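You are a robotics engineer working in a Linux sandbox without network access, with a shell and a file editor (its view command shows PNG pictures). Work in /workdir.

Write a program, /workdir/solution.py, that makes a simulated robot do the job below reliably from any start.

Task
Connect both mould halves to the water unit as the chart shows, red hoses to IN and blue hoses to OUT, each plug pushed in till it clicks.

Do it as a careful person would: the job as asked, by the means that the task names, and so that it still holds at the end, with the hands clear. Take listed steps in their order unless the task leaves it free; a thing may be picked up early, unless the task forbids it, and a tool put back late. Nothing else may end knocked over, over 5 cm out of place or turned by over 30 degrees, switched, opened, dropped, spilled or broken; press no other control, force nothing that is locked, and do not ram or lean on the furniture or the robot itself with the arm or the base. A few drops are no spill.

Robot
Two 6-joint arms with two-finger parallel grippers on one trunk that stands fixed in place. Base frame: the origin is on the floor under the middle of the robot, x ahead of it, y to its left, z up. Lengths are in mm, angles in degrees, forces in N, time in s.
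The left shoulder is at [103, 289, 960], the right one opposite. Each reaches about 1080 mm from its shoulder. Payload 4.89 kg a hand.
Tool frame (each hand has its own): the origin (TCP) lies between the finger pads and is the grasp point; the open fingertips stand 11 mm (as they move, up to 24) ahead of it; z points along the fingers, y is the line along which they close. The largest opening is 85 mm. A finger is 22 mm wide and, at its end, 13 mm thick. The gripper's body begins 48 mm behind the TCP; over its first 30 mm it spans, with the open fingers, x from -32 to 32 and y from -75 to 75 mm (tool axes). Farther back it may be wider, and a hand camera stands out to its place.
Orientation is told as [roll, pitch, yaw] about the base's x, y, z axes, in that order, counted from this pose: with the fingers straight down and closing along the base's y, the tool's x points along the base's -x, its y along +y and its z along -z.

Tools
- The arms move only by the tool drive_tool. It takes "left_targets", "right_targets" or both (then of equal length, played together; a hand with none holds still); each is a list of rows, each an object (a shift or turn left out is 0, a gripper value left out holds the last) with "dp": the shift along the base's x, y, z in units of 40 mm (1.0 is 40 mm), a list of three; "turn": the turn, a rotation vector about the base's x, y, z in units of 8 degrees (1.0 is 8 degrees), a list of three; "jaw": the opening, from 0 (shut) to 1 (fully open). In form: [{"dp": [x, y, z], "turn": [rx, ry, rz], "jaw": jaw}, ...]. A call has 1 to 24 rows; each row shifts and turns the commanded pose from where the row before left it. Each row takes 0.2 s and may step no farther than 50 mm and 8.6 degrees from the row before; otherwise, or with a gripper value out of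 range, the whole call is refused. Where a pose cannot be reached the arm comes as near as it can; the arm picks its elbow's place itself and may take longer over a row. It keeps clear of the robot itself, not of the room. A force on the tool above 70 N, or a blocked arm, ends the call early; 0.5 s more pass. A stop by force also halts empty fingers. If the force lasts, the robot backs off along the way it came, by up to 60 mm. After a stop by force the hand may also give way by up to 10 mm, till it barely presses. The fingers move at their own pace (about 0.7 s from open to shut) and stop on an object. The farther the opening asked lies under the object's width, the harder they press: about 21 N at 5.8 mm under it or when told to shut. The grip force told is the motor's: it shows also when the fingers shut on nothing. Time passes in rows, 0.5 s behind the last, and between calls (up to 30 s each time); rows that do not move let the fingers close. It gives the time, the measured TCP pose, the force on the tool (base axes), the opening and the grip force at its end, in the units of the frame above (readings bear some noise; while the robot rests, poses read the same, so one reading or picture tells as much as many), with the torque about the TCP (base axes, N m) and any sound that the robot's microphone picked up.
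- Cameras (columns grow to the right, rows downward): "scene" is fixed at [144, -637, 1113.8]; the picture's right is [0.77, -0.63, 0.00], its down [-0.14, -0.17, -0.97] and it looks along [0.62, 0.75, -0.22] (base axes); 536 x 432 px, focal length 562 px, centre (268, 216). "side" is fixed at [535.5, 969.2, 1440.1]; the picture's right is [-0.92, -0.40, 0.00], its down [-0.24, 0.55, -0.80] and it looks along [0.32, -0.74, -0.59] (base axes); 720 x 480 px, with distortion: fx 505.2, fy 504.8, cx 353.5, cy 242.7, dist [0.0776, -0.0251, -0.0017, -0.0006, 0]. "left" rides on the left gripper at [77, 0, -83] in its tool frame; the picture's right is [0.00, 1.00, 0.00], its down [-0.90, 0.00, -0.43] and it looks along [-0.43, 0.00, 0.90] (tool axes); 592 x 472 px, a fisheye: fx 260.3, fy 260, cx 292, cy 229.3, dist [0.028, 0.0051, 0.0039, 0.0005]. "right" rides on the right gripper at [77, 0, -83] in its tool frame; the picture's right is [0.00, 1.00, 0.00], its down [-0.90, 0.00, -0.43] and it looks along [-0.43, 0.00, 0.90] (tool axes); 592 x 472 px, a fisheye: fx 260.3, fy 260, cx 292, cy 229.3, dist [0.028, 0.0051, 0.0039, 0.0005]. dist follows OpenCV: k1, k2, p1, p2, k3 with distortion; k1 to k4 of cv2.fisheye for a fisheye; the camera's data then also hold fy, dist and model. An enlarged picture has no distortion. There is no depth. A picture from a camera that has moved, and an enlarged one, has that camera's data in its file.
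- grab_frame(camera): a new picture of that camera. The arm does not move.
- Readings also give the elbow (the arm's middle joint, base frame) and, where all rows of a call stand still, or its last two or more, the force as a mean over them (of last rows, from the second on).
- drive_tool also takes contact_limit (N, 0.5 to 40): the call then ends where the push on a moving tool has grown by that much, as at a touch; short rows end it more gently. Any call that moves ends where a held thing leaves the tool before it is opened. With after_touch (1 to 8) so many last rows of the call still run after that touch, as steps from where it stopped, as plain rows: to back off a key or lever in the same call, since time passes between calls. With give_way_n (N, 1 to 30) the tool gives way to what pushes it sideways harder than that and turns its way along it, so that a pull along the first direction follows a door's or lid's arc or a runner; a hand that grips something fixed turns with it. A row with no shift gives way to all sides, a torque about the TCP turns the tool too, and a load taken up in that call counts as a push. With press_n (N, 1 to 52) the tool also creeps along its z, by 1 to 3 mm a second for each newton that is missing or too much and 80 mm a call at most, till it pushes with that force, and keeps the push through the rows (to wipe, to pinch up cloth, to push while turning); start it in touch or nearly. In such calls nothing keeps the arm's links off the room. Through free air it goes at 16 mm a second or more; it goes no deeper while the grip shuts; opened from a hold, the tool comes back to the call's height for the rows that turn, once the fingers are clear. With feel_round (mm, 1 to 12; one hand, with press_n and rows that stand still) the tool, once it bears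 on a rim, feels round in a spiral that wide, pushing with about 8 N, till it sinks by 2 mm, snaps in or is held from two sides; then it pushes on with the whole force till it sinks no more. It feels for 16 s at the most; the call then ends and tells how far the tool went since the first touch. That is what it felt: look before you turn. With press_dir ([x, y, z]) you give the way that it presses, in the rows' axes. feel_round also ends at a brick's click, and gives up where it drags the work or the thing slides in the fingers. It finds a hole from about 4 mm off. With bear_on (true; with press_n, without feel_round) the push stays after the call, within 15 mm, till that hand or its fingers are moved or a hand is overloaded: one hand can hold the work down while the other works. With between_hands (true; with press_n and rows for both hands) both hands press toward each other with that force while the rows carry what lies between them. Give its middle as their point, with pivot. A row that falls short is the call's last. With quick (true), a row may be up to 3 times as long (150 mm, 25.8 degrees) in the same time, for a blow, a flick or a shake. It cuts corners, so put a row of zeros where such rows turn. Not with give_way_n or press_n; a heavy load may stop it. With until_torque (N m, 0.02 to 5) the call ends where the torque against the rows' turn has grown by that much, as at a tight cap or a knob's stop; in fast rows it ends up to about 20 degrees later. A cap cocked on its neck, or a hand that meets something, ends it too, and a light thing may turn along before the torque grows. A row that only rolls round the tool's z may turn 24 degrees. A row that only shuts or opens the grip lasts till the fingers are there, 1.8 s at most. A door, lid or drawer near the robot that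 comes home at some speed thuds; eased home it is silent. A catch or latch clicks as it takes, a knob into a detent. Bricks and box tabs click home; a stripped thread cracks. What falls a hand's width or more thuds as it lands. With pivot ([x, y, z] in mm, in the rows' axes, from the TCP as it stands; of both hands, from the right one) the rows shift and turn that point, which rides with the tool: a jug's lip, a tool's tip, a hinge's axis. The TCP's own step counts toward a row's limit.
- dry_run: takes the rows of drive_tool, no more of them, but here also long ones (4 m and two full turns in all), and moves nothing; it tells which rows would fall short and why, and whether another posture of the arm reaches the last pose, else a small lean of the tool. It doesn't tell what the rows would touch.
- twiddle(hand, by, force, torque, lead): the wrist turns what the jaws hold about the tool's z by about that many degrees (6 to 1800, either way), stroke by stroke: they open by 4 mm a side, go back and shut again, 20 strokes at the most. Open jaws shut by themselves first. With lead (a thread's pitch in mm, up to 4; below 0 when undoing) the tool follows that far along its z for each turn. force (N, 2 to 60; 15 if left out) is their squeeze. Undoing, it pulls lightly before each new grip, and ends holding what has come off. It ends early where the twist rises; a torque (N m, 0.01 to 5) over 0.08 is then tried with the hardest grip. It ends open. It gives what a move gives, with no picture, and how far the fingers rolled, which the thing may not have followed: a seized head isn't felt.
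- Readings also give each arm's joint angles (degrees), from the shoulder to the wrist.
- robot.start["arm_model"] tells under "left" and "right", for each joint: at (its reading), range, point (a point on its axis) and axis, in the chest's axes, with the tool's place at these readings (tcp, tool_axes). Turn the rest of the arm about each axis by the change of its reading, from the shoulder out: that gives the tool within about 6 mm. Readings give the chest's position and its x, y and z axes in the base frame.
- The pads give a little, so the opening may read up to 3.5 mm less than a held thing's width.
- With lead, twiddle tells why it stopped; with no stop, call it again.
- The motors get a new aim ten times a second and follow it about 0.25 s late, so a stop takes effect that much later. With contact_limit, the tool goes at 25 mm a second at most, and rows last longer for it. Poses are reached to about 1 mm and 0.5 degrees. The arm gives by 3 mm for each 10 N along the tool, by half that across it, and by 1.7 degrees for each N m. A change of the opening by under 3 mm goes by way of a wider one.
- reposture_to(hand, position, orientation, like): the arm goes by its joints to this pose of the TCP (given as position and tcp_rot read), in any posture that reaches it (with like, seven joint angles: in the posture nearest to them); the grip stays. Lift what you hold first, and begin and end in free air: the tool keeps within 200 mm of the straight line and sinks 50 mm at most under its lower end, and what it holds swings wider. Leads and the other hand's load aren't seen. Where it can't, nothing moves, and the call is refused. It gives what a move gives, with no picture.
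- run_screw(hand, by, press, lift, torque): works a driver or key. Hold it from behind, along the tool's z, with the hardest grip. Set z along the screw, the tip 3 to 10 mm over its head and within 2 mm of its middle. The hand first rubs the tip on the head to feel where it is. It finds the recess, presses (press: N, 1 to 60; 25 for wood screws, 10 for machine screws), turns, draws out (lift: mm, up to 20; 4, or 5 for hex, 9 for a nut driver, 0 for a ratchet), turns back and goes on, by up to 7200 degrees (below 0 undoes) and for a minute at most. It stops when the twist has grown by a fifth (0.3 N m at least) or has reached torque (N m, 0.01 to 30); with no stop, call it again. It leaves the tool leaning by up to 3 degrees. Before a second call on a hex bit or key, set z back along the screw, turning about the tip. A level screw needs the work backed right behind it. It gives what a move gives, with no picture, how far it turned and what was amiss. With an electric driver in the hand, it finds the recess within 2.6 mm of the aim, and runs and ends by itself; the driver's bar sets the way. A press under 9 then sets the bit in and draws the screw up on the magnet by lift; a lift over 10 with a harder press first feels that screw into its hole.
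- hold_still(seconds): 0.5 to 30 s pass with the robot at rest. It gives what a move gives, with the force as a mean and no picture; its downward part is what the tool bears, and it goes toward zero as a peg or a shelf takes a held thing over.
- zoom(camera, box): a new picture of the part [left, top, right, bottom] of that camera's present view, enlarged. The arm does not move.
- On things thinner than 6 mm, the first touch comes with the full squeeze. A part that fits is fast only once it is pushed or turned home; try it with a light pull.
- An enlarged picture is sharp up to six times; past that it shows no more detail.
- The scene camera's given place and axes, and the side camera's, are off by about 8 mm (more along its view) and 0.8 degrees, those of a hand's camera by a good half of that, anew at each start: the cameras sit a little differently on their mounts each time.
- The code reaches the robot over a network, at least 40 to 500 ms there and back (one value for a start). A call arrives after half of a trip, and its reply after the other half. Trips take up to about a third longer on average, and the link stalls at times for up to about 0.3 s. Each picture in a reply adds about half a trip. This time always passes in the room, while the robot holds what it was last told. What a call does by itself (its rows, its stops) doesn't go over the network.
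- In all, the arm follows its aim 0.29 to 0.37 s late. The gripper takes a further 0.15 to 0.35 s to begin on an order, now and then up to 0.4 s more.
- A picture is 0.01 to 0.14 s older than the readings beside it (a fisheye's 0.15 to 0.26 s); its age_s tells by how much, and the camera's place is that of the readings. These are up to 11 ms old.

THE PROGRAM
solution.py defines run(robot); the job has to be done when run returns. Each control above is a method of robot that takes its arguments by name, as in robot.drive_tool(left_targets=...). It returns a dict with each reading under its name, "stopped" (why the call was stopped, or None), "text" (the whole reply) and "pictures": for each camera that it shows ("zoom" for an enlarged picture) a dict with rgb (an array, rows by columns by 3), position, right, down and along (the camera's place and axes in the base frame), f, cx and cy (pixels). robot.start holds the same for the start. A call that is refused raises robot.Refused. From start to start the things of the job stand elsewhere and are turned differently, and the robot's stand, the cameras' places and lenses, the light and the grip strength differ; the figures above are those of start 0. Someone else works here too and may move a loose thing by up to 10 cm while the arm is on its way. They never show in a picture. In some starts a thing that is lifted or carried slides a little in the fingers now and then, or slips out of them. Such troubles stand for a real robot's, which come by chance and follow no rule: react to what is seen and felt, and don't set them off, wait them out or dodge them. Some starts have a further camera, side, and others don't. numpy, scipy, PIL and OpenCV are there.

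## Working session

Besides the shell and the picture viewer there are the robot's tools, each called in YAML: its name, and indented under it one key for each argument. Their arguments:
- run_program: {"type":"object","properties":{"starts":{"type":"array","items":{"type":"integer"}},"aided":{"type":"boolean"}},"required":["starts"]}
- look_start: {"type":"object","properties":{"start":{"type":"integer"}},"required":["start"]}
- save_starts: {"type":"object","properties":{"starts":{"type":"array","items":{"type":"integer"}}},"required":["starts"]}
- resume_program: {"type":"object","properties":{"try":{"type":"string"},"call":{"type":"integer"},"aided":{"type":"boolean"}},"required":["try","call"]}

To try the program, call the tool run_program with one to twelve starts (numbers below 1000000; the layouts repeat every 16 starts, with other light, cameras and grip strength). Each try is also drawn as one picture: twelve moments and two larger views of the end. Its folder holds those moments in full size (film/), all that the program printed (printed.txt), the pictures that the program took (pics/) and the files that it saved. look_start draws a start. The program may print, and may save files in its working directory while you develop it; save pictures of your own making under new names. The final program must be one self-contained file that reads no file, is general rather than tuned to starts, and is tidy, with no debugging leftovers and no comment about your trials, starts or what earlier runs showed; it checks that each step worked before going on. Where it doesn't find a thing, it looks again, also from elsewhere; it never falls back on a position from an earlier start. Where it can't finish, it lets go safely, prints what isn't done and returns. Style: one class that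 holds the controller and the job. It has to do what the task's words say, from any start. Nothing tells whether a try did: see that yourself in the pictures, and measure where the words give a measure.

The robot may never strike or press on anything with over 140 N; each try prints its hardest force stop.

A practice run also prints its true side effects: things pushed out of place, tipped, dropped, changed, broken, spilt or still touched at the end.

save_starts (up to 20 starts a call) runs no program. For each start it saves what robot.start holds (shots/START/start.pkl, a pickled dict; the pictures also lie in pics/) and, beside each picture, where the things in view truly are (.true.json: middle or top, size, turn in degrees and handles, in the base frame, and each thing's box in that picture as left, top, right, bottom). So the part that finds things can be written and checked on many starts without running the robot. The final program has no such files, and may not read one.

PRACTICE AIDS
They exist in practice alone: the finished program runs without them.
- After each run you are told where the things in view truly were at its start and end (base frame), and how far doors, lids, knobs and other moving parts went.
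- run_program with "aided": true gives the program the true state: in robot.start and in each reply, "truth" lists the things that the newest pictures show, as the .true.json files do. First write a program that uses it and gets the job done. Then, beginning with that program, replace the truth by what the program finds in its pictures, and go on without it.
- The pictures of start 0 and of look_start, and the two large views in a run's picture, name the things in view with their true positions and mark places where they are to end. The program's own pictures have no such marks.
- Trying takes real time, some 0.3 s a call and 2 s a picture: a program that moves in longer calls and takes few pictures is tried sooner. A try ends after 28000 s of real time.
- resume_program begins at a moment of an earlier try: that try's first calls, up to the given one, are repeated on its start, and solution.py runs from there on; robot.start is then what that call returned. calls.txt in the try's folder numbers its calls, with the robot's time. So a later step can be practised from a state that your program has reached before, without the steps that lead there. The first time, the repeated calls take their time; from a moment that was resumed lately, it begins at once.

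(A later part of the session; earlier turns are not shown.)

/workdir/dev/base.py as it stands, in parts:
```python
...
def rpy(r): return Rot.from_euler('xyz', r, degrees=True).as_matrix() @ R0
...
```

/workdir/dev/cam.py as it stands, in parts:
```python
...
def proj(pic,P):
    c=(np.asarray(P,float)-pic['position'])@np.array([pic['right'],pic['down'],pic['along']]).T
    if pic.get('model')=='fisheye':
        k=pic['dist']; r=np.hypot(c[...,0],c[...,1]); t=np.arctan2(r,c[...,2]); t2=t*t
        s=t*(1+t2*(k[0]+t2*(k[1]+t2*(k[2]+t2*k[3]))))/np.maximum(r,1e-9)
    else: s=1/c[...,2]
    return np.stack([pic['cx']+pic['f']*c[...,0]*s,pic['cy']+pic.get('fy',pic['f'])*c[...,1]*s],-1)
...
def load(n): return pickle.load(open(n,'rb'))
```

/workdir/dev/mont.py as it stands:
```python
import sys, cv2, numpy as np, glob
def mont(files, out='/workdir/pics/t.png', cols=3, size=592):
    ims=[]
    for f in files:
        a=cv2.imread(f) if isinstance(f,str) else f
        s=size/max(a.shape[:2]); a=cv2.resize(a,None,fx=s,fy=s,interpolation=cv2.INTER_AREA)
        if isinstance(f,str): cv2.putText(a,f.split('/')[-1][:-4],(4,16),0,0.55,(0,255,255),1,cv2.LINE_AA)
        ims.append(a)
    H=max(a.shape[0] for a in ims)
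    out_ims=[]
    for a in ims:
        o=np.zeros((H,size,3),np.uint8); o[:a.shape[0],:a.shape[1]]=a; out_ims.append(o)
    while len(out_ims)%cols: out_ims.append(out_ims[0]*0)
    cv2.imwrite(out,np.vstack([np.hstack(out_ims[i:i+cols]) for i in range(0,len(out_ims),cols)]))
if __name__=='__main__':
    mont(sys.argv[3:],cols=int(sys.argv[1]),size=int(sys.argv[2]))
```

run_program:
  starts: [24,25,26,27,28,29,30,31]
  aided: true

```text
start 24: the program ran to its end; ended at 10 s after 12 calls; force stops 0; side effects: none; picture: runs/008_start24/film.png
truly, at the start (base frame, mm): red hose middle [727.0, 375.0, 745.0]; red hose plug middle [784.0, 177.0, 749.0], turned -142.0 degrees; red hose plug middle [784.0, 573.0, 749.0], turned -38.0 degrees; blue hose middle [768.0, 375.0, 745.0]; blue hose plug middle [818.0, 204.0, 749.0], turned -142.0 degrees; blue hose plug middle [818.0, 546.0, 749.0], turned -38.0 degrees; red hose middle [644.0, 18.0, 745.0]; red hose plug middle [691.0, 219.0, 749.0], turned -35.0 degrees; red hose plug middle [711.0, -176.0, 749.0], turned -139.0 degrees; blue hose middle [754.0, -130.0, 745.0]; blue hose plug middle [816.0, 36.0, 749.0], turned -42.0 degrees; blue hose plug middle [791.0, -305.0, 749.0], turned -146.0 degrees
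truly, at the end (base frame, mm): red hose middle [727.0, 375.0, 745.0]; red hose plug middle [784.0, 177.0, 749.0], turned -142.0 degrees; red hose plug middle [784.0, 573.0, 749.0], turned -38.0 degrees; blue hose middle [768.0, 375.0, 745.0]; blue hose plug middle [818.0, 204.0, 749.0], turned -142.0 degrees; blue hose plug middle [818.0, 546.0, 749.0], turned -38.0 degrees; red hose middle [644.0, 18.0, 745.0]; red hose plug middle [691.0, 219.0, 749.0], turned -35.0 degrees; red hose plug middle [711.0, -176.0, 749.0], turned -139.0 degrees; blue hose middle [754.0, -130.0, 745.0]; blue hose plug middle [816.0, 36.0, 749.0], turned -42.0 degrees; blue hose plug middle [791.0, -305.0, 749.0], turned -146.0 degrees; mould half middle [927.0, 383.0, 780.0], turned -81.0 degrees; mould half middle [975.0, -106.0, 780.0], turned -99.0 degrees; water unit middle [948.0, 140.0, 805.0], turned -90.0 degrees; hose chart middle [1159.0, 426.0, 873.0], turned -90.0 degrees
 t 9.7 [757.8, 360.4, 1001.3] [0.0, 4.9, 0.0] F [0.6, -1.4, -0.3] T [0.0, 0.01, 0.0] w 85.4 0.1 stop None [] {}
 t 9.7 [760.1, -83.2, 1000.2] [0.0, 4.7, 0.0] F [0.0, 0.1, 0.0] T [-0.01, -0.01, -0.02] w 85.3 0.1 stop None [] {}

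start 25: the program ran to its end; ended at 12 s after 12 calls; force stops 0; side effects: none; picture: runs/008_start25/film.png
truly, at the start (base frame, mm): red hose middle [664.0, 376.0, 745.0]; red hose plug middle [744.0, 186.0, 749.0], turned -135.0 degrees; red hose plug middle [697.0, 579.0, 749.0], turned -31.0 degrees; blue hose middle [764.0, 366.0, 745.0]; blue hose plug middle [810.0, 194.0, 749.0], turned -143.0 degrees; blue hose plug middle [818.0, 536.0, 749.0], turned -39.0 degrees; red hose middle [671.0, -98.0, 745.0]; red hose plug middle [720.0, 102.0, 749.0], turned -36.0 degrees; red hose plug middle [735.0, -294.0, 749.0], turned -140.0 degrees; blue hose middle [772.0, -123.0, 745.0]; blue hose plug middle [807.0, 51.0, 749.0], turned -33.0 degrees; blue hose plug middle [837.0, -289.0, 749.0], turned -137.0 degrees
truly, at the end (base frame, mm): red hose middle [664.0, 376.0, 745.0]; red hose plug middle [744.0, 186.0, 749.0], turned -135.0 degrees; red hose plug middle [697.0, 579.0, 749.0], turned -31.0 degrees; blue hose middle [764.0, 366.0, 745.0]; blue hose plug middle [810.0, 194.0, 749.0], turned -143.0 degrees; blue hose plug middle [818.0, 536.0, 749.0], turned -39.0 degrees; red hose middle [671.0, -98.0, 745.0]; red hose plug middle [720.0, 102.0, 749.0], turned -36.0 degrees; red hose plug middle [735.0, -294.0, 749.0], turned -140.0 degrees; blue hose middle [772.0, -123.0, 745.0]; blue hose plug middle [807.0, 51.0, 749.0], turned -33.0 degrees; blue hose plug middle [837.0, -289.0, 749.0], turned -137.0 degrees; mould half middle [941.0, 377.0, 780.0], turned -92.0 degrees; mould half middle [962.0, -122.0, 780.0], turned -101.0 degrees; water unit middle [948.0, 140.0, 805.0], turned -90.0 degrees
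 t 11.4 [762.3, 363.5, 997.7] [0.2, 4.9, 0.1] F [-0.2, 0.8, -0.1] T [-0.03, -0.01, 0.03] w 85.0 0.0 stop None [] {}
 t 11.4 [757.9, -79.6, 999.2] [0.1, 5.0, -0.2] F [-0.6, 0.5, 0.1] T [0.02, 0.02, 0.01] w 85.2 0.1 stop None [] {}

start 26: the program ran to its end; ended at 15 s after 12 calls; force stops 0; side effects: none; picture: runs/008_start26/film.png
truly, at the start (base frame, mm): red hose middle [639.0, 442.0, 745.0]; red hose plug middle [652.0, 237.0, 749.0], turned -154.0 degrees; red hose plug middle [736.0, 624.0, 749.0], turned -50.0 degrees; blue hose middle [831.0, 506.0, 745.0]; blue hose plug middle [826.0, 328.0, 749.0], turned -160.0 degrees; blue hose plug middle [932.0, 653.0, 749.0], turned -56.0 degrees; red hose middle [690.0, 59.0, 745.0]; red hose plug middle [766.0, 251.0, 749.0], turned -43.0 degrees; red hose plug middle [728.0, -144.0, 749.0], turned -147.0 degrees; blue hose middle [782.0, -9.0, 745.0]; blue hose plug middle [817.0, 165.0, 749.0], turned -33.0 degrees; blue hose plug middle [847.0, -175.0, 749.0], turned -137.0 degrees
truly, at the end (base frame, mm): red hose middle [639.0, 442.0, 745.0]; red hose plug middle [652.0, 237.0, 749.0], turned -154.0 degrees; red hose plug middle [736.0, 624.0, 749.0], turned -50.0 degrees; blue hose middle [831.0, 506.0, 745.0]; blue hose plug middle [826.0, 328.0, 749.0], turned -160.0 degrees; blue hose plug middle [932.0, 653.0, 749.0], turned -56.0 degrees; red hose middle [690.0, 59.0, 745.0]; red hose plug middle [766.0, 251.0, 749.0], turned -43.0 degrees; red hose plug middle [728.0, -144.0, 749.0], turned -147.0 degrees; blue hose middle [782.0, -9.0, 745.0]; blue hose plug middle [817.0, 165.0, 749.0], turned -33.0 degrees; blue hose plug middle [847.0, -175.0, 749.0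], turned -137.0 degrees; water unit middle [948.0, 240.0, 805.0], turned -90.0 degrees; mould half middle [945.0, 8.0, 780.0], turned -94.0 degrees; mould half middle [950.0, 489.0, 780.0], turned -85.0 degrees
 t 14.1 [755.4, 363.6, 996.0] [-0.1, 5.0, -0.1] F [0.2, -0.3, 0.0] T [-0.02, -0.01, -0.02] w 85.1 0.1 stop None [] {}
 t 14.1 [757.0, -80.0, 1000.5] [-0.1, 5.0, -0.1] F [-0.3, 0.0, 0.3] T [-0.01, -0.02, 0.03] w 85.1 0.1 stop None [] {}

start 27: the program ran to its end; ended at 14 s after 12 calls; force stops 0; side effects: none; picture: runs/008_start27/film.png
truly, at the start (base frame, mm): red hose middle [682.0, 396.0, 745.0]; red hose plug middle [729.0, 196.0, 749.0], turned -145.0 degrees; red hose plug middle [749.0, 591.0, 749.0], turned -41.0 degrees; blue hose middle [813.0, 424.0, 745.0]; blue hose plug middle [822.0, 246.0, 749.0], turned -155.0 degrees; blue hose plug middle [901.0, 579.0, 749.0], turned -51.0 degrees; red hose middle [662.0, -86.0, 745.0]; red hose plug middle [723.0, 111.0, 749.0], turned -39.0 degrees; red hose plug middle [715.0, -285.0, 749.0], turned -143.0 degrees; blue hose middle [791.0, -119.0, 745.0]; blue hose plug middle [798.0, 59.0, 749.0], turned -24.0 degrees; blue hose plug middle [881.0, -273.0, 749.0], turned -128.0 degrees
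truly, at the end (base frame, mm): red hose middle [682.0, 396.0, 745.0]; red hose plug middle [729.0, 196.0, 749.0], turned -145.0 degrees; red hose plug middle [749.0, 591.0, 749.0], turned -41.0 degrees; blue hose middle [813.0, 424.0, 745.0]; blue hose plug middle [822.0, 246.0, 749.0], turned -155.0 degrees; blue hose plug middle [901.0, 579.0, 749.0], turned -51.0 degrees; red hose middle [662.0, -86.0, 745.0]; red hose plug middle [723.0, 111.0, 749.0], turned -39.0 degrees; red hose plug middle [715.0, -285.0, 749.0], turned -143.0 degrees; blue hose middle [791.0, -119.0, 745.0]; blue hose plug middle [798.0, 59.0, 749.0], turned -24.0 degrees; blue hose plug middle [881.0, -273.0, 749.0], turned -128.0 degrees; mould half middle [953.0, -95.0, 780.0], turned -93.0 degrees; mould half middle [950.0, 380.0, 780.0], turned -88.0 degrees; water unit middle [948.0, 140.0, 805.0], turned -90.0 degrees; hose chart middle [1165.0, 450.0, 873.0], turned -89.0 degrees
 t 12.9 [754.5, 355.2, 999.5] [0.3, 4.8, 0.2] F [-0.9, 0.3, 1.6] T [0.0, -0.02, -0.02] w 85.1 0.0 stop None [] {}
 t 12.9 [758.2, -78.1, 1000.9] [0.2, 4.7, 0.2] F [-1.0, -0.5, 0.7] T [0.02, 0.0, -0.01] w 85.6 0.1 stop None [] {}

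start 28: the program ran to its end; ended at 16 s after 12 calls; force stops 0; side effects: none; picture: runs/008_start28/film.png
truly, at the start (base frame, mm): red hose middle [625.0, 286.0, 745.0]; red hose plug middle [683.0, 88.0, 749.0], turned -142.0 degrees; red hose plug middle [682.0, 484.0, 749.0], turned -38.0 degrees; blue hose middle [764.0, 378.0, 745.0]; blue hose plug middle [810.0, 205.0, 749.0], turned -143.0 degrees; blue hose plug middle [819.0, 547.0, 749.0], turned -40.0 degrees; red hose middle [695.0, -107.0, 745.0]; red hose plug middle [799.0, 71.0, 749.0], turned -52.0 degrees; red hose plug middle [701.0, -313.0, 749.0], turned -156.0 degrees; blue hose middle [769.0, -160.0, 745.0]; blue hose plug middle [810.0, 13.0, 749.0], turned -35.0 degrees; blue hose plug middle [827.0, -329.0, 749.0], turned -139.0 degrees
truly, at the end (base frame, mm): red hose middle [625.0, 286.0, 745.0]; red hose plug middle [683.0, 88.0, 749.0], turned -142.0 degrees; red hose plug middle [682.0, 484.0, 749.0], turned -38.0 degrees; blue hose middle [764.0, 378.0, 745.0]; blue hose plug middle [810.0, 205.0, 749.0], turned -143.0 degrees; blue hose plug middle [819.0, 547.0, 749.0], turned -40.0 degrees; red hose middle [695.0, -107.0, 745.0]; red hose plug middle [799.0, 71.0, 749.0], turned -52.0 degrees; red hose plug middle [701.0, -313.0, 749.0], turned -156.0 degrees; blue hose middle [769.0, -160.0, 745.0]; blue hose plug middle [810.0, 13.0, 749.0], turned -35.0 degrees; blue hose plug middle [827.0, -329.0, 749.0], turned -139.0 degrees; mould half middle [950.0, 329.0, 780.0], turned -85.0 degrees; mould half middle [964.0, -161.0, 780.0], turned -98.0 degrees; water unit middle [955.0, 87.0, 805.0], turned -91.0 degrees; hose chart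 middle [1169.0, 408.0, 873.0], turned -94.0 degrees
 t 14.5 [758.7, 360.8, 998.3] [0.1, 5.0, -0.1] F [0.4, 0.6, -0.3] T [-0.02, 0.01, 0.03] w 85.2 0.0 stop None [] {}
 t 14.5 [755.3, -80.4, 1001.5] [0.0, 5.1, -0.2] F [0.6, -0.4, 0.3] T [0.01, 0.0, -0.01] w 85.3 0.1 stop None [] {}

start 29: the program ran to its end; ended at 14 s after 12 calls; force stops 0; side effects: none; picture: runs/008_start29/film.png
truly, at the start (base frame, mm): red hose middle [616.0, 337.0, 745.0]; red hose plug middle [647.0, 133.0, 749.0], turned -149.0 degrees; red hose plug middle [698.0, 526.0, 749.0], turned -46.0 degrees; blue hose middle [760.0, 387.0, 745.0]; blue hose plug middle [801.0, 214.0, 749.0], turned -145.0 degrees; blue hose plug middle [819.0, 555.0, 749.0], turned -41.0 degrees; red hose middle [845.0, -208.0, 745.0]; red hose plug middle [839.0, -2.0, 749.0], turned -21.0 degrees; red hose plug middle [957.0, -381.0, 749.0], turned -125.0 degrees; blue hose middle [717.0, -62.0, 745.0]; blue hose plug middle [714.0, 116.0, 749.0], turned -21.0 degrees; blue hose plug middle [816.0, -211.0, 749.0], turned -125.0 degrees
truly, at the end (base frame, mm): red hose middle [616.0, 337.0, 745.0]; red hose plug middle [647.0, 133.0, 749.0], turned -149.0 degrees; red hose plug middle [698.0, 526.0, 749.0], turned -46.0 degrees; blue hose middle [760.0, 387.0, 745.0]; blue hose plug middle [801.0, 214.0, 749.0], turned -145.0 degrees; blue hose plug middle [819.0, 555.0, 749.0], turned -41.0 degrees; red hose middle [845.0, -208.0, 745.0]; red hose plug middle [839.0, -2.0, 749.0], turned -21.0 degrees; red hose plug middle [957.0, -381.0, 749.0], turned -125.0 degrees; blue hose middle [717.0, -62.0, 745.0]; blue hose plug middle [714.0, 116.0, 749.0], turned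 -21.0 degrees; blue hose plug middle [816.0, -211.0, 749.0], turned -125.0 degrees; mould half middle [932.0, 382.0, 780.0], turned -81.0 degrees; mould half middle [995.0, -100.0, 780.0], turned -98.0 degrees; water unit middle [961.0, 139.0, 805.0], turned -91.0 degrees
 t 13.0 [758.6, 361.1, 999.8] [0.4, 5.1, -0.1] F [0.7, 0.9, 0.3] T [0.01, 0.01, -0.01] w 85.2 0.1 stop None [] {}
 t 13.0 [758.1, -80.8, 1000.3] [0.0, 5.2, -0.1] F [-0.1, 0.4, 0.1] T [0.01, 0.02, 0.02] w 85.1 0.0 stop None [] {}

start 30: the program ran to its end; ended at 12 s after 12 calls; force stops 0; side effects: none; picture: runs/008_start30/film.png
truly, at the start (base frame, mm): red hose middle [695.0, 389.0, 745.0]; red hose plug middle [738.0, 188.0, 749.0], turned -146.0 degrees; red hose plug middle [765.0, 583.0, 749.0], turned -42.0 degrees; blue hose middle [768.0, 375.0, 745.0]; blue hose plug middle [818.0, 204.0, 749.0], turned -142.0 degrees; blue hose plug middle [818.0, 546.0, 749.0], turned -38.0 degrees; red hose middle [705.0, -123.0, 745.0]; red hose plug middle [747.0, 78.0, 749.0], turned -34.0 degrees; red hose plug middle [777.0, -317.0, 749.0], turned -138.0 degrees; blue hose middle [774.0, -128.0, 745.0]; blue hose plug middle [810.0, 46.0, 749.0], turned -33.0 degrees; blue hose plug middle [838.0, -295.0, 749.0], turned -137.0 degrees
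truly, at the end (base frame, mm): red hose middle [695.0, 389.0, 745.0]; red hose plug middle [738.0, 188.0, 749.0], turned -146.0 degrees; red hose plug middle [765.0, 583.0, 749.0], turned -42.0 degrees; blue hose middle [768.0, 375.0, 745.0]; blue hose plug middle [818.0, 204.0, 749.0], turned -142.0 degrees; blue hose plug middle [818.0, 546.0, 749.0], turned -38.0 degrees; red hose middle [705.0, -123.0, 745.0]; red hose plug middle [747.0, 78.0, 749.0], turned -34.0 degrees; red hose plug middle [777.0, -317.0, 749.0], turned -138.0 degrees; blue hose middle [774.0, -128.0, 745.0]; blue hose plug middle [810.0, 46.0, 749.0], turned -33.0 degrees; blue hose plug middle [838.0, -295.0, 749.0], turned -137.0 degrees; mould half middle [952.0, 375.0, 780.0], turned -83.0 degrees; mould half middle [976.0, -104.0, 780.0], turned -90.0 degrees; water unit middle [945.0, 122.0, 805.0], turned -90.0 degrees
 t 10.8 [756.8, 358.5, 1003.1] [-0.3, 5.3, 0.0] F [1.1, 0.7, 0.2] T [-0.05, 0.01, 0.0] w 85.1 0.1 stop None [] {}
 t 10.8 [758.8, -81.6, 1000.3] [0.0, 5.0, 0.1] F [0.1, -0.2, -0.3] T [0.02, -0.02, -0.02] w 84.9 0.1 stop None [] {}

start 31: the program ran to its end; ended at 12 s after 12 calls; force stops 0; side effects: none; picture: runs/008_start31/film.png
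truly, at the start (base frame, mm): red hose middle [621.0, 201.0, 746.0]; red hose plug middle [643.0, -5.0, 750.0], turned -153.0 degrees; red hose plug middle [708.0, 389.0, 749.0], turned -47.0 degrees; blue hose middle [763.0, 327.0, 745.0]; blue hose plug middle [806.0, 154.0, 749.0], turned -144.0 degrees; blue hose plug middle [820.0, 495.0, 749.0], turned -40.0 degrees; red hose middle [635.0, -41.0, 745.0]; red hose plug middle [711.0, 151.0, 749.0], turned -44.0 degrees; red hose plug middle [671.0, -243.0, 749.0], turned -148.0 degrees; blue hose middle [765.0, -96.0, 745.0]; blue hose plug middle [817.0, 75.0, 749.0], turned -38.0 degrees; blue hose plug middle [814.0, -267.0, 749.0], turned -142.0 degrees; mould half middle [919.0, 335.0, 780.0], turned -86.0 degrees
truly, at the end (base frame, mm): red hose middle [621.0, 201.0, 746.0]; red hose plug middle [643.0, -5.0, 750.0], turned -153.0 degrees; red hose plug middle [708.0, 389.0, 749.0], turned -47.0 degrees; blue hose middle [763.0, 327.0, 745.0]; blue hose plug middle [806.0, 154.0, 749.0], turned -144.0 degrees; blue hose plug middle [820.0, 495.0, 749.0], turned -40.0 degrees; red hose middle [635.0, -41.0, 745.0]; red hose plug middle [711.0, 151.0, 749.0], turned -44.0 degrees; red hose plug middle [671.0, -243.0, 749.0], turned -148.0 degrees; blue hose middle [765.0, -96.0, 745.0]; blue hose plug middle [817.0, 75.0, 749.0], turned -38.0 degrees; blue hose plug middle [814.0, -267.0, 749.0], turned -142.0 degrees; mould half middle [919.0, 335.0, 780.0], turned -86.0 degrees; mould half middle [954.0, -145.0, 780.0], turned -88.0 degrees; water unit middle [951.0, 98.0, 805.0], turned -88.0 degrees; hose chart middle [1169.0, 440.0, 873.0], turned -87.0 degrees
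 t 10.9 [756.0, 358.9, 1002.4] [0.0, 5.1, -0.2] F [-0.6, -0.5, 0.2] T [0.04, -0.04, 0.0] w 85.1 0.0 stop None [] {}
 t 10.9 [755.8, -82.2, 999.6] [0.0, 5.0, 0.1] F [-0.1, 0.6, 0.9] T [0.02, 0.04, -0.02] w 85.3 0.1 stop None [] {}
```

```bash
cd /workdir/dev
python3 -c "
from cam import *
from base import rpy
from mont import mont
import glob
ims=[]
for s in (19,29):
  d=glob.glob(f'../runs/00[78]_start{s}')[0]
  for n in ('fing_right','far_right','near_right','over_right'):
    ims.append(load(f'{d}/{n}.pkl')['pic']['rgb'][:,:,::-1].copy())
mont(ims,cols=4,size=480)
for d in sorted(glob.glob('../runs/00[78]_start*'))[:6]:
  for h in ('left',):
    o=[]
    for n in ('fing','far','near','over'):
      x=load(f'{d}/{n}_{h}.pkl'); p=x['pic']; r=x['read']; R=rpy(r[h+'_tcp_rot'])
      o.append((R.T@(p['position']-r[h+'_position'])).round(1).tolist()+[(R.T@p['along']).round(3).tolist()[:2]])
    print(o)
"
```

```text
[[79.0, 0.7, -83.7, [-0.432, 0.001]], [77.9, 1.6, -84.2, [-0.429, 0.0]], [76.9, -1.5, -82.6, [-0.43, -0.0]], [75.7, 1.0, -84.4, [-0.429, 0.001]]]
[[75.8, 0.2, -84.2, [-0.431, 0.001]], [75.3, 0.6, -82.7, [-0.431, 0.001]], [76.9, 0.5, -83.0, [-0.429, 0.001]], [76.1, -0.1, -83.2, [-0.432, -0.002]]]
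[[76.5, 0.7, -81.8, [-0.431, -0.002]], [75.3, 1.2, -84.6, [-0.43, 0.0]], [76.7, -0.0, -84.7, [-0.429, -0.002]], [78.1, -0.7, -84.2, [-0.431, 0.0]]]
[[77.1, 0.6, -84.0, [-0.43, 0.001]], [77.1, 0.2, -83.4, [-0.428, -0.0]], [76.7, 1.0, -84.5, [-0.433, 0.002]], [76.9, 0.4, -82.2, [-0.43, 0.003]]]
[[76.9, 0.1, -83.2, [-0.431, -0.003]], [77.2, -1.2, -82.9, [-0.43, -0.001]], [75.2, -0.8, -84.9, [-0.431, 0.0]], [76.6, 0.5, -82.1, [-0.429, 0.001]]]
[[77.8, 0.1, -83.7, [-0.432, -0.001]], [75.7, 0.2, -84.4, [-0.432, 0.0]], [76.2, 0.1, -81.9, [-0.431, -0.002]], [75.2, -0.7, -84.3, [-0.433, 0.0]]]
```

View /workdir/pics/t.png

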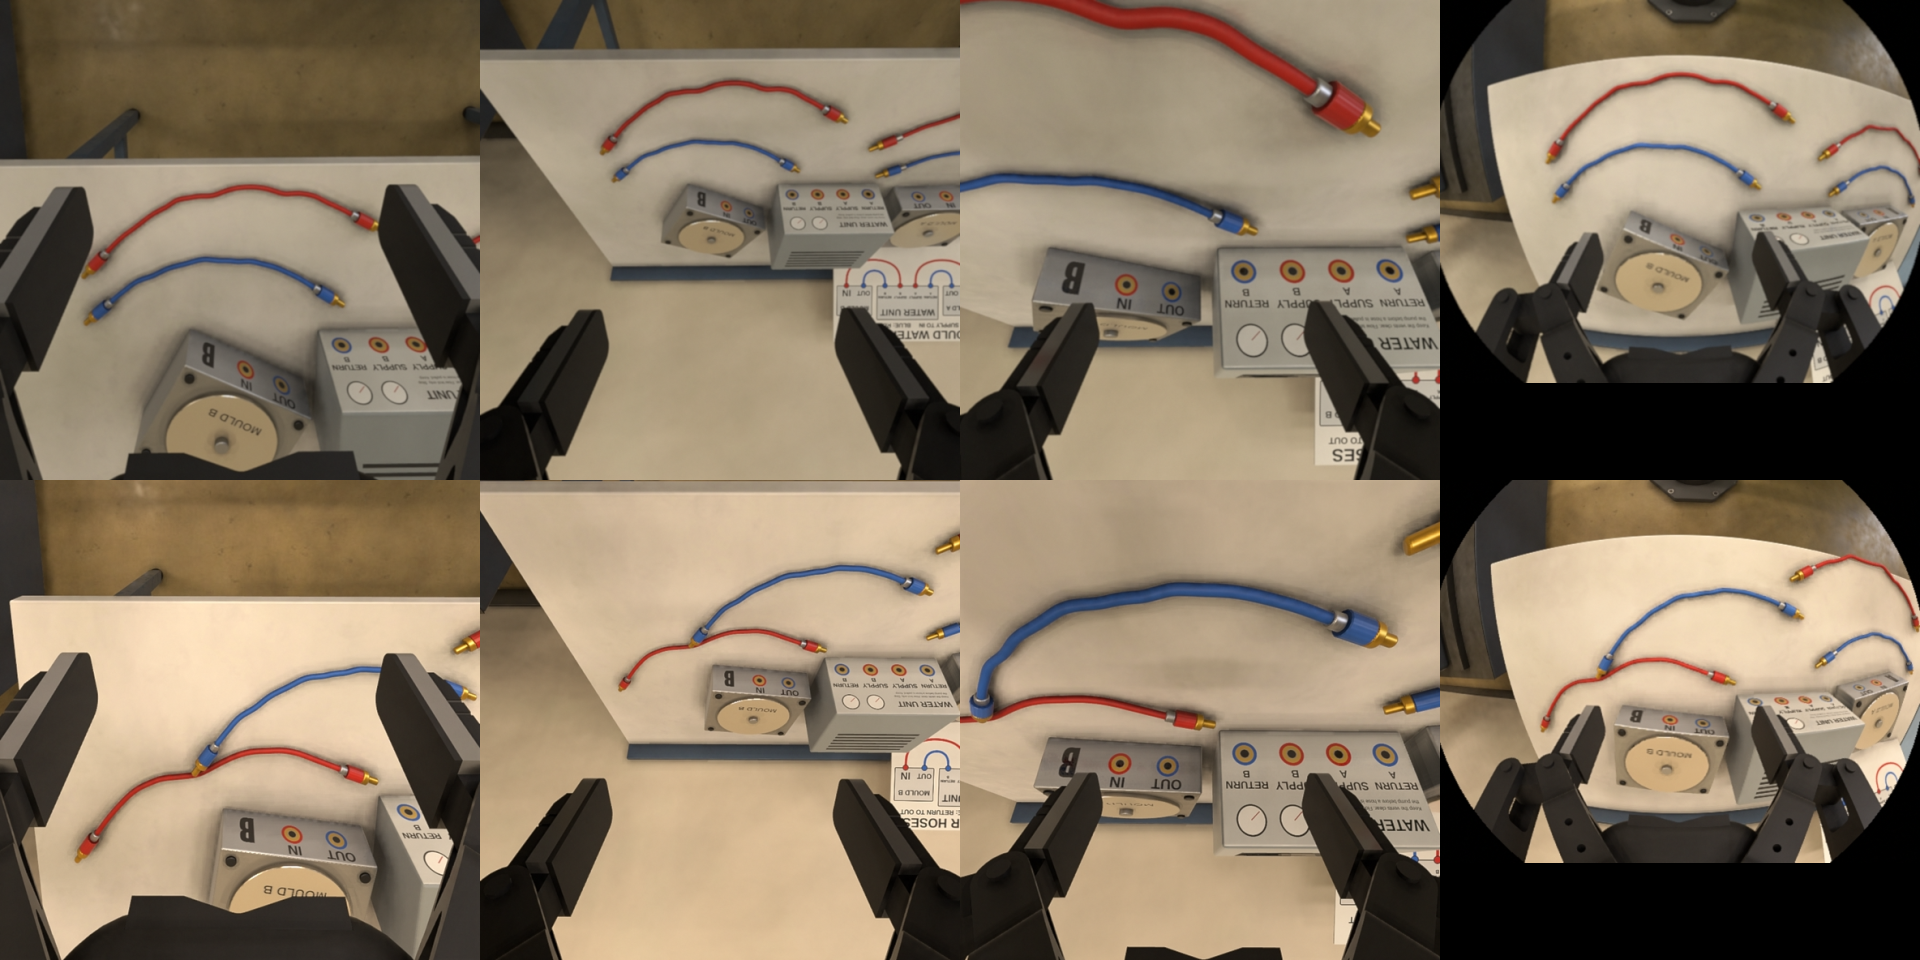

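```bash
cd /workdir/dev
python3 -c "
from cam import *
import glob
from scipy.ndimage import map_coordinates
def white(rgb):
    px=rgb[::4,::4].reshape(-1,3).astype(float)+1
    px=px[(px.min(1)>0.5*px.max(1))&(px.max(1)<250)]
    px=px[px[:,1]>np.median(px[:,1])]
    return np.median(px,0)
for d in sorted(glob.glob('../runs/00[78]_start*'))[::2]:
  for h in ('left','right'):
    x=load(f'{d}/over_{h}.pkl'); p=x['pic']; tr=x['read']['truth']
    w=white(p['rgb']); im=(p['rgb'].astype(float)+4)/(w+4)
    def at(P):
        u,v=proj(p,np.array(P,float)); c=im[int(round(v)),int(round(u))]; return '(%5.2f %5.2f %4.2f)'%(np.log(c[0]/c[1]),np.log(c[2]/c[1]),c.max())
    o=[]
    y0=p['position'][1]
    for col in 'rb':
        t=min([t for t in tr if 'plug' in t['name'] and t['name'][0]==col],key=lambda t:abs(t['centre'][1]-y0))
        a=np.radians(t['yaw']+90); u=np.array([np.cos(a),np.sin(a),0]); c=np.array(t['centre'])
        o+=[col,at(c-6*u+[0,0,6]),'br',at(c+14*u+[0,0,3])]
    print(d[-2:],h[0],w,*o,'floor',at([450,y0,740]),'bench',at([800,900,740]) if h=='left' else '')
"
```

```text
16 l [170. 163. 146.] r ( 1.14 -0.16 0.80) br ( 0.20 -0.87 0.76) b (-0.52  0.60 0.95) br ( 0.26 -0.97 0.73) floor (-0.02  0.08 0.29) bench (-0.17  0.16 0.95)
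16 r [196. 187. 165.] r ( 0.68  0.07 0.99) br ( 0.08 -0.18 0.88) b (-0.38  0.55 0.99) br ( 0.08 -0.30 0.91) floor (-0.01  0.10 0.28) bench 
18 l [213. 212. 193.] r ( 1.13 -0.12 0.82) br ( 0.23 -0.74 0.71) b (-0.49  0.57 0.81) br ( 0.22 -0.71 0.76) floor (-0.04  0.06 0.28) bench (-0.17  0.16 0.94)
18 r [180. 170. 152.] r ( 0.82  0.06 1.07) br ( 0.03 -0.15 0.88) b (-0.49  0.59 1.06) br ( 0.12 -0.46 0.97) floor (-0.03  0.06 0.25) bench 
20 l [191. 170. 145.] r ( 1.20 -0.15 0.88) br ( 0.24 -0.89 0.67) b (-0.52  0.59 0.81) br ( 0.25 -0.90 0.62) floor (-0.01  0.09 0.30) bench (-0.15  0.16 0.93)
20 r [172. 172. 153.] r ( 1.14 -0.06 0.91) br ( 0.17 -0.63 0.82) b (-0.58  0.63 0.90) br ( 0.20 -0.88 0.67) floor (-0.05  0.06 0.24) bench 
22 l [194. 172. 143.] r ( 1.12 -0.07 0.87) br ( 0.13 -0.48 0.87) b (-0.53  0.61 0.80) br ( 0.18 -0.53 0.68) floor (-0.04  0.05 0.29) bench (-0.16  0.16 0.89)
22 r [216. 200. 173.] r ( 1.00 -0.11 0.98) br ( 0.19 -0.76 0.91) b (-0.55  0.60 0.90) br ( 0.24 -0.99 0.70) floor (-0.01  0.05 0.24) bench 
24 l [202. 185. 162.] r ( 0.97 -0.06 0.95) br ( 0.24 -1.02 0.72) b (-0.54  0.62 0.87) br ( 0.23 -0.85 0.75) floor (-0.02  0.07 0.31) bench (-0.17  0.15 0.95)
24 r [188. 166. 139.] r ( 0.94 -0.05 0.96) br ( 0.17 -0.80 0.85) b (-0.57  0.61 0.85) br ( 0.23 -0.72 0.65) floor (-0.00  0.04 0.24) bench 
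26 l [170. 153. 140.] r ( 0.92 -0.05 1.02) br ( 0.20 -0.69 0.90) b (-0.44  0.57 0.92) br ( 0.20 -0.81 1.01) floor ( 0.01  0.09 0.30) bench (-0.16  0.15 0.98)
26 r [216. 201. 183.] r ( 1.15 -0.14 0.90) br ( 0.24 -0.85 0.67) b (-0.47  0.58 0.86) br ( 0.22 -0.70 0.77) floor (-0.01  0.05 0.26) bench 
28 l [172. 160. 138.] r ( 1.08 -0.07 0.82) br ( 0.17 -0.72 0.79) b (-0.56  0.61 0.87) br ( 0.24 -0.92 0.70) floor (-0.03  0.08 0.30) bench (-0.17  0.17 0.94)
28 r [188. 171. 144.] r ( 1.09 -0.16 0.73) br ( 0.13 -0.25 0.61) b (-0.34  0.50 0.70) br ( 0.04 -0.03 0.67) floor (-0.00  0.04 0.26) bench 
30 l [178. 163. 136.] r ( 1.20 -0.17 0.87) br ( 0.27 -1.18 0.66) b (-0.55  0.61 0.86) br ( 0.22 -0.91 0.62) floor (-0.02  0.05 0.26) bench (-0.16  0.15 0.95)
30 r [172. 157. 134.] r ( 1.24 -0.19 0.88) br ( 0.25 -0.92 0.65) b (-0.52  0.60 0.83) br ( 0.19 -0.55 0.61) floor (-0.03  0.06 0.22) bench 
```

```bash
cd /workdir/dev; cat > v0.py <<'EOF'
from types import SimpleNamespace as Record
import cv2, numpy as np
from scipy.ndimage import gaussian_filter1d
from scipy.optimize import least_squares
from scipy.spatial.transform import Rotation
UP = np.array([0., 0., 1.])
MOUNT = np.array([76.6, 0., -83.5])
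MOUNT_AXES = np.array([[0., 1., 0.], [-0.9028, 0., -0.4302], [-0.4302, 0., 0.9028]])
TINT = {'red': np.array([1., -1., 0.]), 'blue': np.array([-1., 0., 1.]), 'brass': np.array([0., 1., -1.]), 'dark': -np.ones(3)/3}
def unit(v): return v/np.maximum(np.linalg.norm(v, axis=-1, keepdims=True), 1e-9)
def heading(yaw):
    a = np.radians(yaw); return np.stack([np.cos(a), np.sin(a), np.zeros_like(a)], -1)
def ramp(v, lo, hi): return np.clip((v-lo)/(hi-lo), 0, 1)
def make_view(pic, lens=MOUNT):
    axes = np.array([pic['right'], pic['down'], pic['along']], float)
    tool = axes.T @ MOUNT_AXES
    rgb = pic['rgb'].astype(np.float32)+4
    px = rgb[::4, ::4].reshape(-1, 3)
    px = px[(px.min(1) > 0.55*px.max(1)) & (px.max(1) < 254)]
    rgb /= np.median(px[px[:, 1] >= np.median(px[:, 1])], 0)
    soft = np.log(cv2.GaussianBlur(rgb, (0, 0), 0.7))
    a, b = soft[..., 0]-soft[..., 1], soft[..., 2]-soft[..., 1]
    lit = ramp(soft.max(2), -2.0, -1.6)
    tcp = pic['position']-tool@MOUNT
    return Record(axes=axes, tool=tool, tcp=tcp, eye=tcp+tool@lens, rgb=rgb, f=np.array([pic['f'], pic.get('fy', pic['f'])]), c=np.array([pic['cx'], pic['cy']]),
        dist=pic['dist'] if pic.get('model') == 'fisheye' else None, a=a, b=b,
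        red=lit*ramp(a+0.3*b, 0.25, 0.6), blue=lit*ramp(b-a, 0.4, 0.8), brass=lit*ramp(-b, 0.2, 0.6)*ramp(a, 0.8, 0.55))
def project(v, P):
    c = (P-v.eye)@v.axes.T
    if v.dist is None:
        s = 1/np.maximum(c[..., 2], 1e-3)
    else:
        r = np.maximum(np.hypot(c[..., 0], c[..., 1]), 1e-9); t = np.arctan2(r, c[..., 2])
        s = t*np.polyval([*v.dist[::-1], 1], t*t)/r
    return v.c+v.f*c[..., :2]*s[..., None]
def rays(v, uv):
    xy = (uv-v.c)/v.f
    if v.dist is None: z = np.ones(xy.shape[:-1])
    else:
        r = t = np.maximum(np.linalg.norm(xy, axis=-1), 1e-9)
        for _ in range(6): t = r/np.polyval([*v.dist[::-1], 1], t*t)
        z = r/np.tan(t)
    return unit(np.concatenate([xy, z[..., None]], -1))@v.axes
def sample(img, uv):
    flat = uv.reshape(-1, 2).astype(np.float32)
    n = len(flat); flat = np.pad(flat, ((0, -n % 1024), (0, 0))).reshape(-1, 1024, 2)
    out = cv2.remap(img, flat, None, cv2.INTER_LINEAR)
    return out.reshape(-1, *img.shape[2:])[:n].reshape(uv.shape[:-1]+img.shape[2:])
def fit_outline(v, outline, guess, sigma, reaches, start=None):
    x = np.array(guess if start is None else start, float)
    points = lambda x: np.concatenate([p for p, _, _ in outline(x)])
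    for reach in reaches:
        normals, tints = [], []
        for line, inside, tint in outline(x):
            uv = project(v, line)
            n = unit(np.gradient(uv, axis=0))[:, ::-1]*[1, -1]
            normals.append(n*np.sign(np.sum(n*(uv-project(v, inside)))))
            tints.append(np.tile(tint, (len(line), 1)))
        n, tints, P = np.concatenate(normals), np.concatenate(tints), points(x)
        uv = project(v, P)
        px = v.f[0]/np.mean((P-v.eye)@v.axes[2])
        t = np.arange(-(reach*px+2), reach*px+2.1, 0.5)
        prof = np.einsum('ntc,nc->nt', sample(v.rgb, uv[:, None]+t[:, None]*n[:, None]), tints)
        drop = -gaussian_filter1d(prof, 2.4, axis=1, order=1, mode='nearest')*2
        k = np.clip(drop.argmax(1), 1, len(t)-2); i = np.arange(len(k))
        l, m, r = drop[i, k-1], drop[i, k], drop[i, k+1]
        off = t[k]+0.5*np.clip((l-r)/np.minimum(2*(l-2*m+r), -1e-9), -1, 1)
        inside = np.all((uv > 3) & (uv < np.array(v.rgb.shape[1::-1])-4), 1)
        w = ramp(m, 0.008, 0.035)*inside*(m >= np.maximum(l, r))
        tol = max(0.15*reach*px, 0.5)
        def res(x): return np.concatenate([w*(np.sum((project(v, points(x))-uv)*n, 1)-off)/tol])
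        def full(x):
            e = res(x); return np.concatenate([np.sign(e)*np.sqrt(np.log1p(e*e))*0.5, (x-guess)/sigma])
        x = least_squares(full, x, x_scale=np.array(sigma, float), max_nfev=25).x
    e = res(x)
    v.debug = (uv+off[:, None]*n, w, project(v, points(x)), e*tol/np.maximum(w, 1e-6)/px)
    return x, float(np.mean((np.abs(e) < 1.5) & (w > 0.3)))
def finger_outline(v, w, shift):
    out = []
    for s in (-1, 1):
        y = s*w/2
        mid = np.array([0, y+3*s, 0.])
        out.append((np.linspace([-11, y, -20], [-11, y, 4], 16), mid))
        out.append((np.linspace([9.7, y+s, 9.7], [9.7, y+5.5*s, 9.7], 8), mid))
    return [(v.tcp+(p-shift)@v.tool.T, v.tcp+v.tool@(m-shift), TINT['dark']) for p, m in out]
def calibrate(v, w):
    return fit_outline(v, lambda x: finger_outline(v, w, x), np.zeros(3), [8, 8, 8], (10, 6, 3, 1.5, 1))
def ring_outline(centre, yaw, colour, lo=0, hi=360):
    a = np.radians(np.linspace(lo, hi, 37)[:-1])[:, None]
    circle = np.cos(a)*heading(yaw+90)+np.sin(a)*UP
    return [(centre+14*circle, centre, TINT[colour]), (centre+10.5*circle, centre, TINT['brass']), (centre+5.3*circle, centre, -TINT['brass'])]
def find_rings(v):
    found = []
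    yellow = (v.b < -0.16) & (v.a < 0.2-0.4*v.b) & (v.rgb.max(2) > 0.25)
    yellow = (v.b+0.3*np.abs(v.a-0.15) < -0.1) & (v.rgb.max(2) > 0.25) & (v.a < 0.45)
    n, lab, stats, _ = cv2.connectedComponentsWithStats(yellow.astype(np.uint8))
    a = np.radians(np.arange(0, 360, 15)); circle = np.stack([np.cos(a), np.sin(a)], 1)
    for i in range(1, n):
        x, y, w, h, area = stats[i]
        if area < 20 or max(w, h) > 150: continue
        pts = np.argwhere(lab[y:y+h, x:x+w] == i)[:, ::-1]+[x, y]
        hull = cv2.convexHull(pts.astype(np.int32))
        m = cv2.moments(hull)
        if m['m00'] < 15: continue
        mid = np.array([m['m10'], m['m01']])/m['m00']
        val, vec = np.linalg.eigh(np.array([[m['mu20'], m['mu11']], [m['mu11'], m['mu02']]])/m['m00'])
        rim = circle@(vec*(2*np.sqrt(val)+0.5)).T
        rgb = lambda k: sample(v.rgb, mid+k*rim)
        for colour in ('red', 'blue'):
            band = np.max([rgb(k)@TINT[colour] for k in (1.1, 1.2, 1.3)], 0)-np.maximum(rgb(1.8)@TINT[colour], rgb(0.7)@TINT[colour])
            if np.mean(band > 0.04) < 0.8: continue
            ray = rays(v, mid)
            width = np.ptp(unit(np.cross(ray, UP))@(rays(v, mid+rim)).T)
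            guess = np.append(v.eye+ray*21*np.hypot(ray[0], 0)/np.hypot(*ray[:2])/width, 0)
            x_, q = fit_outline(v, lambda x: ring_outline(x[:3], x[3], colour), guess, [60, 60, 60, 30], (2, 1.5, 1))
            found.append(Record(colour=colour, centre=x_[:3], yaw=x_[3], q=q, ray=unit(x_[:3]-v.eye), eye=v.eye))
    return found
EOF
cat > t1.py <<'EOF'
from v0 import *
from cam import load
import glob, pickle, time
res={}
for d in sorted(glob.glob('../runs/00[78]_start*')):
  for h in ('left','right'):
    o=[]
    for n in ('fing','far','near'):
        x=load(f'{d}/{n}_{h}.pkl'); v=make_view(x['pic'])
        s,q=calibrate(v,x['read'][h+'_grip_width']); o.append((s,q))
    R={}
    for n in ('far','near'):
        x=load(f'{d}/{n}_{h}.pkl'); v=make_view(x['pic'],MOUNT+o[1][0])
        t=time.time(); R[n]=sorted(find_rings(v),key=lambda r:-r.centre[1])
    res[d,h]=(o,R)
    print(d[-2:],h[0],' '.join('%s %.2f'%(s.round(1),q) for s,q in o),'|',' | '.join(''.join(r.colour[0].upper() if r.q>0.6 else r.colour[0] for r in R[n])+' z%.0f'%np.median([r.centre[2] for r in R[n]]) for n in R))
print(np.mean([o[1][0] for o,_ in res.values()],0),np.std([o[1][0] for o,_ in res.values()],0))
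pickle.dump(res,open('t1.pkl','wb'))
EOF
time python3 t1.py
```

```text
16 l [-1.1  0.4  0.4] 0.81 [-1.2  0.4  0.2] 0.83 [-1.2  0.4  0.8] 0.90 |  znan | RBBRRB z774
16 r [-0.4  6.4  3.4] 1.00 [-0.4  6.5  3.5] 1.00 [-0.4  6.5  3.6] 0.98 |  znan | BRRBBR z775
17 l [ 1.1 -4.  -0.8] 0.83 [ 1.1 -4.  -0.9] 0.88 [ 1.1 -4.  -2.3] 0.77 | RRR z787 | RBBRRB z773
17 r [-1.4 -4.8  6.4] 0.79 [-1.5 -4.8  6.6] 0.83 [-1.5 -4.8  6.6] 0.83 | R z797 | BRRBBR z773
18 l [-0.1  0.4  3.5] 0.83 [-0.1  0.4  3.3] 0.83 [-0.1  0.5  3.3] 0.77 |  znan | RBBRRB z772
18 r [ 4.5 -1.1 -5.2] 0.85 [ 4.3 -1.1 -5.1] 1.00 [ 4.3 -1.  -5.4] 0.79 | R z787 | BRRBBR z773
19 l [7.4 0.1 3.6] 0.65 [ 7.3  0.1 -3.3] 0.98 [ 7.2  0.1 -3.1] 0.90 |  znan | RBBRRB z774
19 r [-0.3 -0.9  9.4] 0.83 [-0.4 -0.9  9.2] 0.79 [-0.4 -0.9  9.6] 0.73 |  znan | BRRBBR z775
20 l [ 2.1 -0.9 -3.3] 0.81 [ 2.1 -0.9 -3.1] 0.83 [ 2.1 -0.9 -3.7] 0.75 | R z791 | RBBRRB z774
20 r [ 0.9 -2.3 -3.1] 1.00 [ 0.8 -2.3 -2.9] 1.00 [ 0.8 -2.3 -2.9] 0.94 |  znan | BRRBBR z777
21 l [-4.8  2.2  8.5] 1.00 [-4.8  2.3  8.6] 1.00 [-4.9  2.3  8.6] 0.96 | RBBRR z780 | RBBRR z773
21 r [ 1.9  0.6 -4.9] 0.98 [ 1.9  0.6 -4.8] 0.96 [ 1.9  0.7 -4.7] 0.92 | rrR z791 | BRRBBR z775
22 l [-1.2  3.9  5.4] 0.94 [-1.3  3.9  5.5] 0.96 [-1.3  3.9  5.6] 0.94 | RrR z791 | RBBRRB z774
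22 r [ 0.8 -2.2 -2.3] 0.83 [ 0.8 -2.1 -2.7] 0.83 [ 0.8 -2.2 -2. ] 0.92 |  znan | BRRBBR z775
23 l [-8.1 -0.9  3.6] 1.00 [-8.2 -0.8  3.8] 1.00 [-8.2 -0.8  3.8] 0.90 |  znan | RBBRRB z772
23 r [ 3.6  3.2 -5.6] 0.81 [ 3.5  3.2 -5.5] 0.88 [ 3.5  3.2 -5.4] 0.79 | R z791 | BRRBBR z773
24 l [-3.4 -2.1  5.3] 0.75 [-3.5 -2.  -7.2] 0.67 [-3.5 -2.   4.6] 0.79 |  znan | RBBRRB z784
24 r [ 0.4 -4.   0.5] 0.83 [ 0.3 -4.   0.8] 0.83 [ 0.3 -3.9  0.9] 0.79 |  znan | BRRBBR z776
25 l [-3.4  3.3  1.2] 0.85 [-3.6  3.3 -5.3] 0.77 [-3.5  3.3  0.4] 0.79 | Rb z779 | RBBRRB z779
25 r [-2.5 -2.3 11.5] 1.00 [ -2.7  -2.2 -11.8] 0.33 [-2.6 -2.2 11.8] 0.94 | R z809 | BRRBBR z794
26 l [ 3.2  3.9 -1.2] 0.88 [ 3.1  3.9 -0.9] 0.81 [ 3.1  3.9 -1. ] 0.92 | RR z787 | RBBRRBBR z775
26 r [-0.6 -1.9 -1.7] 0.96 [-0.6 -1.9 -1.4] 0.98 [-0.6 -1.9 -1.4] 0.92 |  znan | RRBBR z774
27 l [ 4.  -4.4 -5. ] 0.83 [ 4.  -4.4 -3.9] 0.83 [ 4.  -4.4 -4.8] 0.81 |  znan | RBBRRB z774
27 r [0.7 1.3 2.1] 0.85 [0.6 1.4 2.5] 1.00 [0.6 1.4 2.6] 0.98 | r z794 | BRRBBR z773
28 l [ 1.8  0.7 -1.7] 0.90 [ 1.7  0.8 -1.4] 0.98 [ 1.7  0.7 -1.3] 0.96 |  znan | RBBRRB z775
28 r [-4.6 -2.   1.9] 0.88 [-4.6 -2.   2. ] 1.00 [-4.6 -1.9  2. ] 0.92 |  znan | BBRRBBR z775
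29 l [3.6 3.  2.4] 0.85 [3.5 3.1 2.4] 0.85 [3.5 3.1 2.1] 0.94 | r z799 | RBBRRB z774
29 r [-1.8 -0.8  6.2] 1.00 [-1.9 -0.8  6.3] 1.00 [-1.9 -0.8  6.4] 0.98 |  znan | BRRBBR z774
30 l [-2.7 -1.7 -1. ] 0.88 [-2.9 -1.7 -1. ] 0.94 [-2.9 -1.7 -0.7] 0.94 |  znan | RBBRRB z774
30 r [-0.5  0.7 -2.8] 0.81 [-0.6  0.8 -2.6] 0.83 [-0.6  0.8 -2.6] 0.88 |  znan | BRRBB z772
31 l [-2.  -3.2  0.4] 0.83 [-2.1 -3.2  0.7] 0.79 [-2.1 -3.2  0.1] 0.77 | Rbb z762 | RBBRRB z775
31 r [ 3.2 -3.6 -6.1] 1.00 [ 3.1 -3.6 -5.8] 1.00 [ 3.1 -3.6 -5.7] 0.85 |  znan | BRRBBR z777
[-0.06876467 -0.37835818 -0.44813332] [3.12069404 2.72073209 4.7300704 ]
numpy/_core/fromnumeric.py:3860: RuntimeWarning: Mean of empty slice.
  return _methods._mean(a, axis=axis, dtype=dtype,
numpy/_core/_methods.py:144: RuntimeWarning: invalid value encountered in scalar divide
  ret = ret.dtype.type(ret / rcount)

real	0m33.121s
user	0m26.932s
sys	0m4.703s
```

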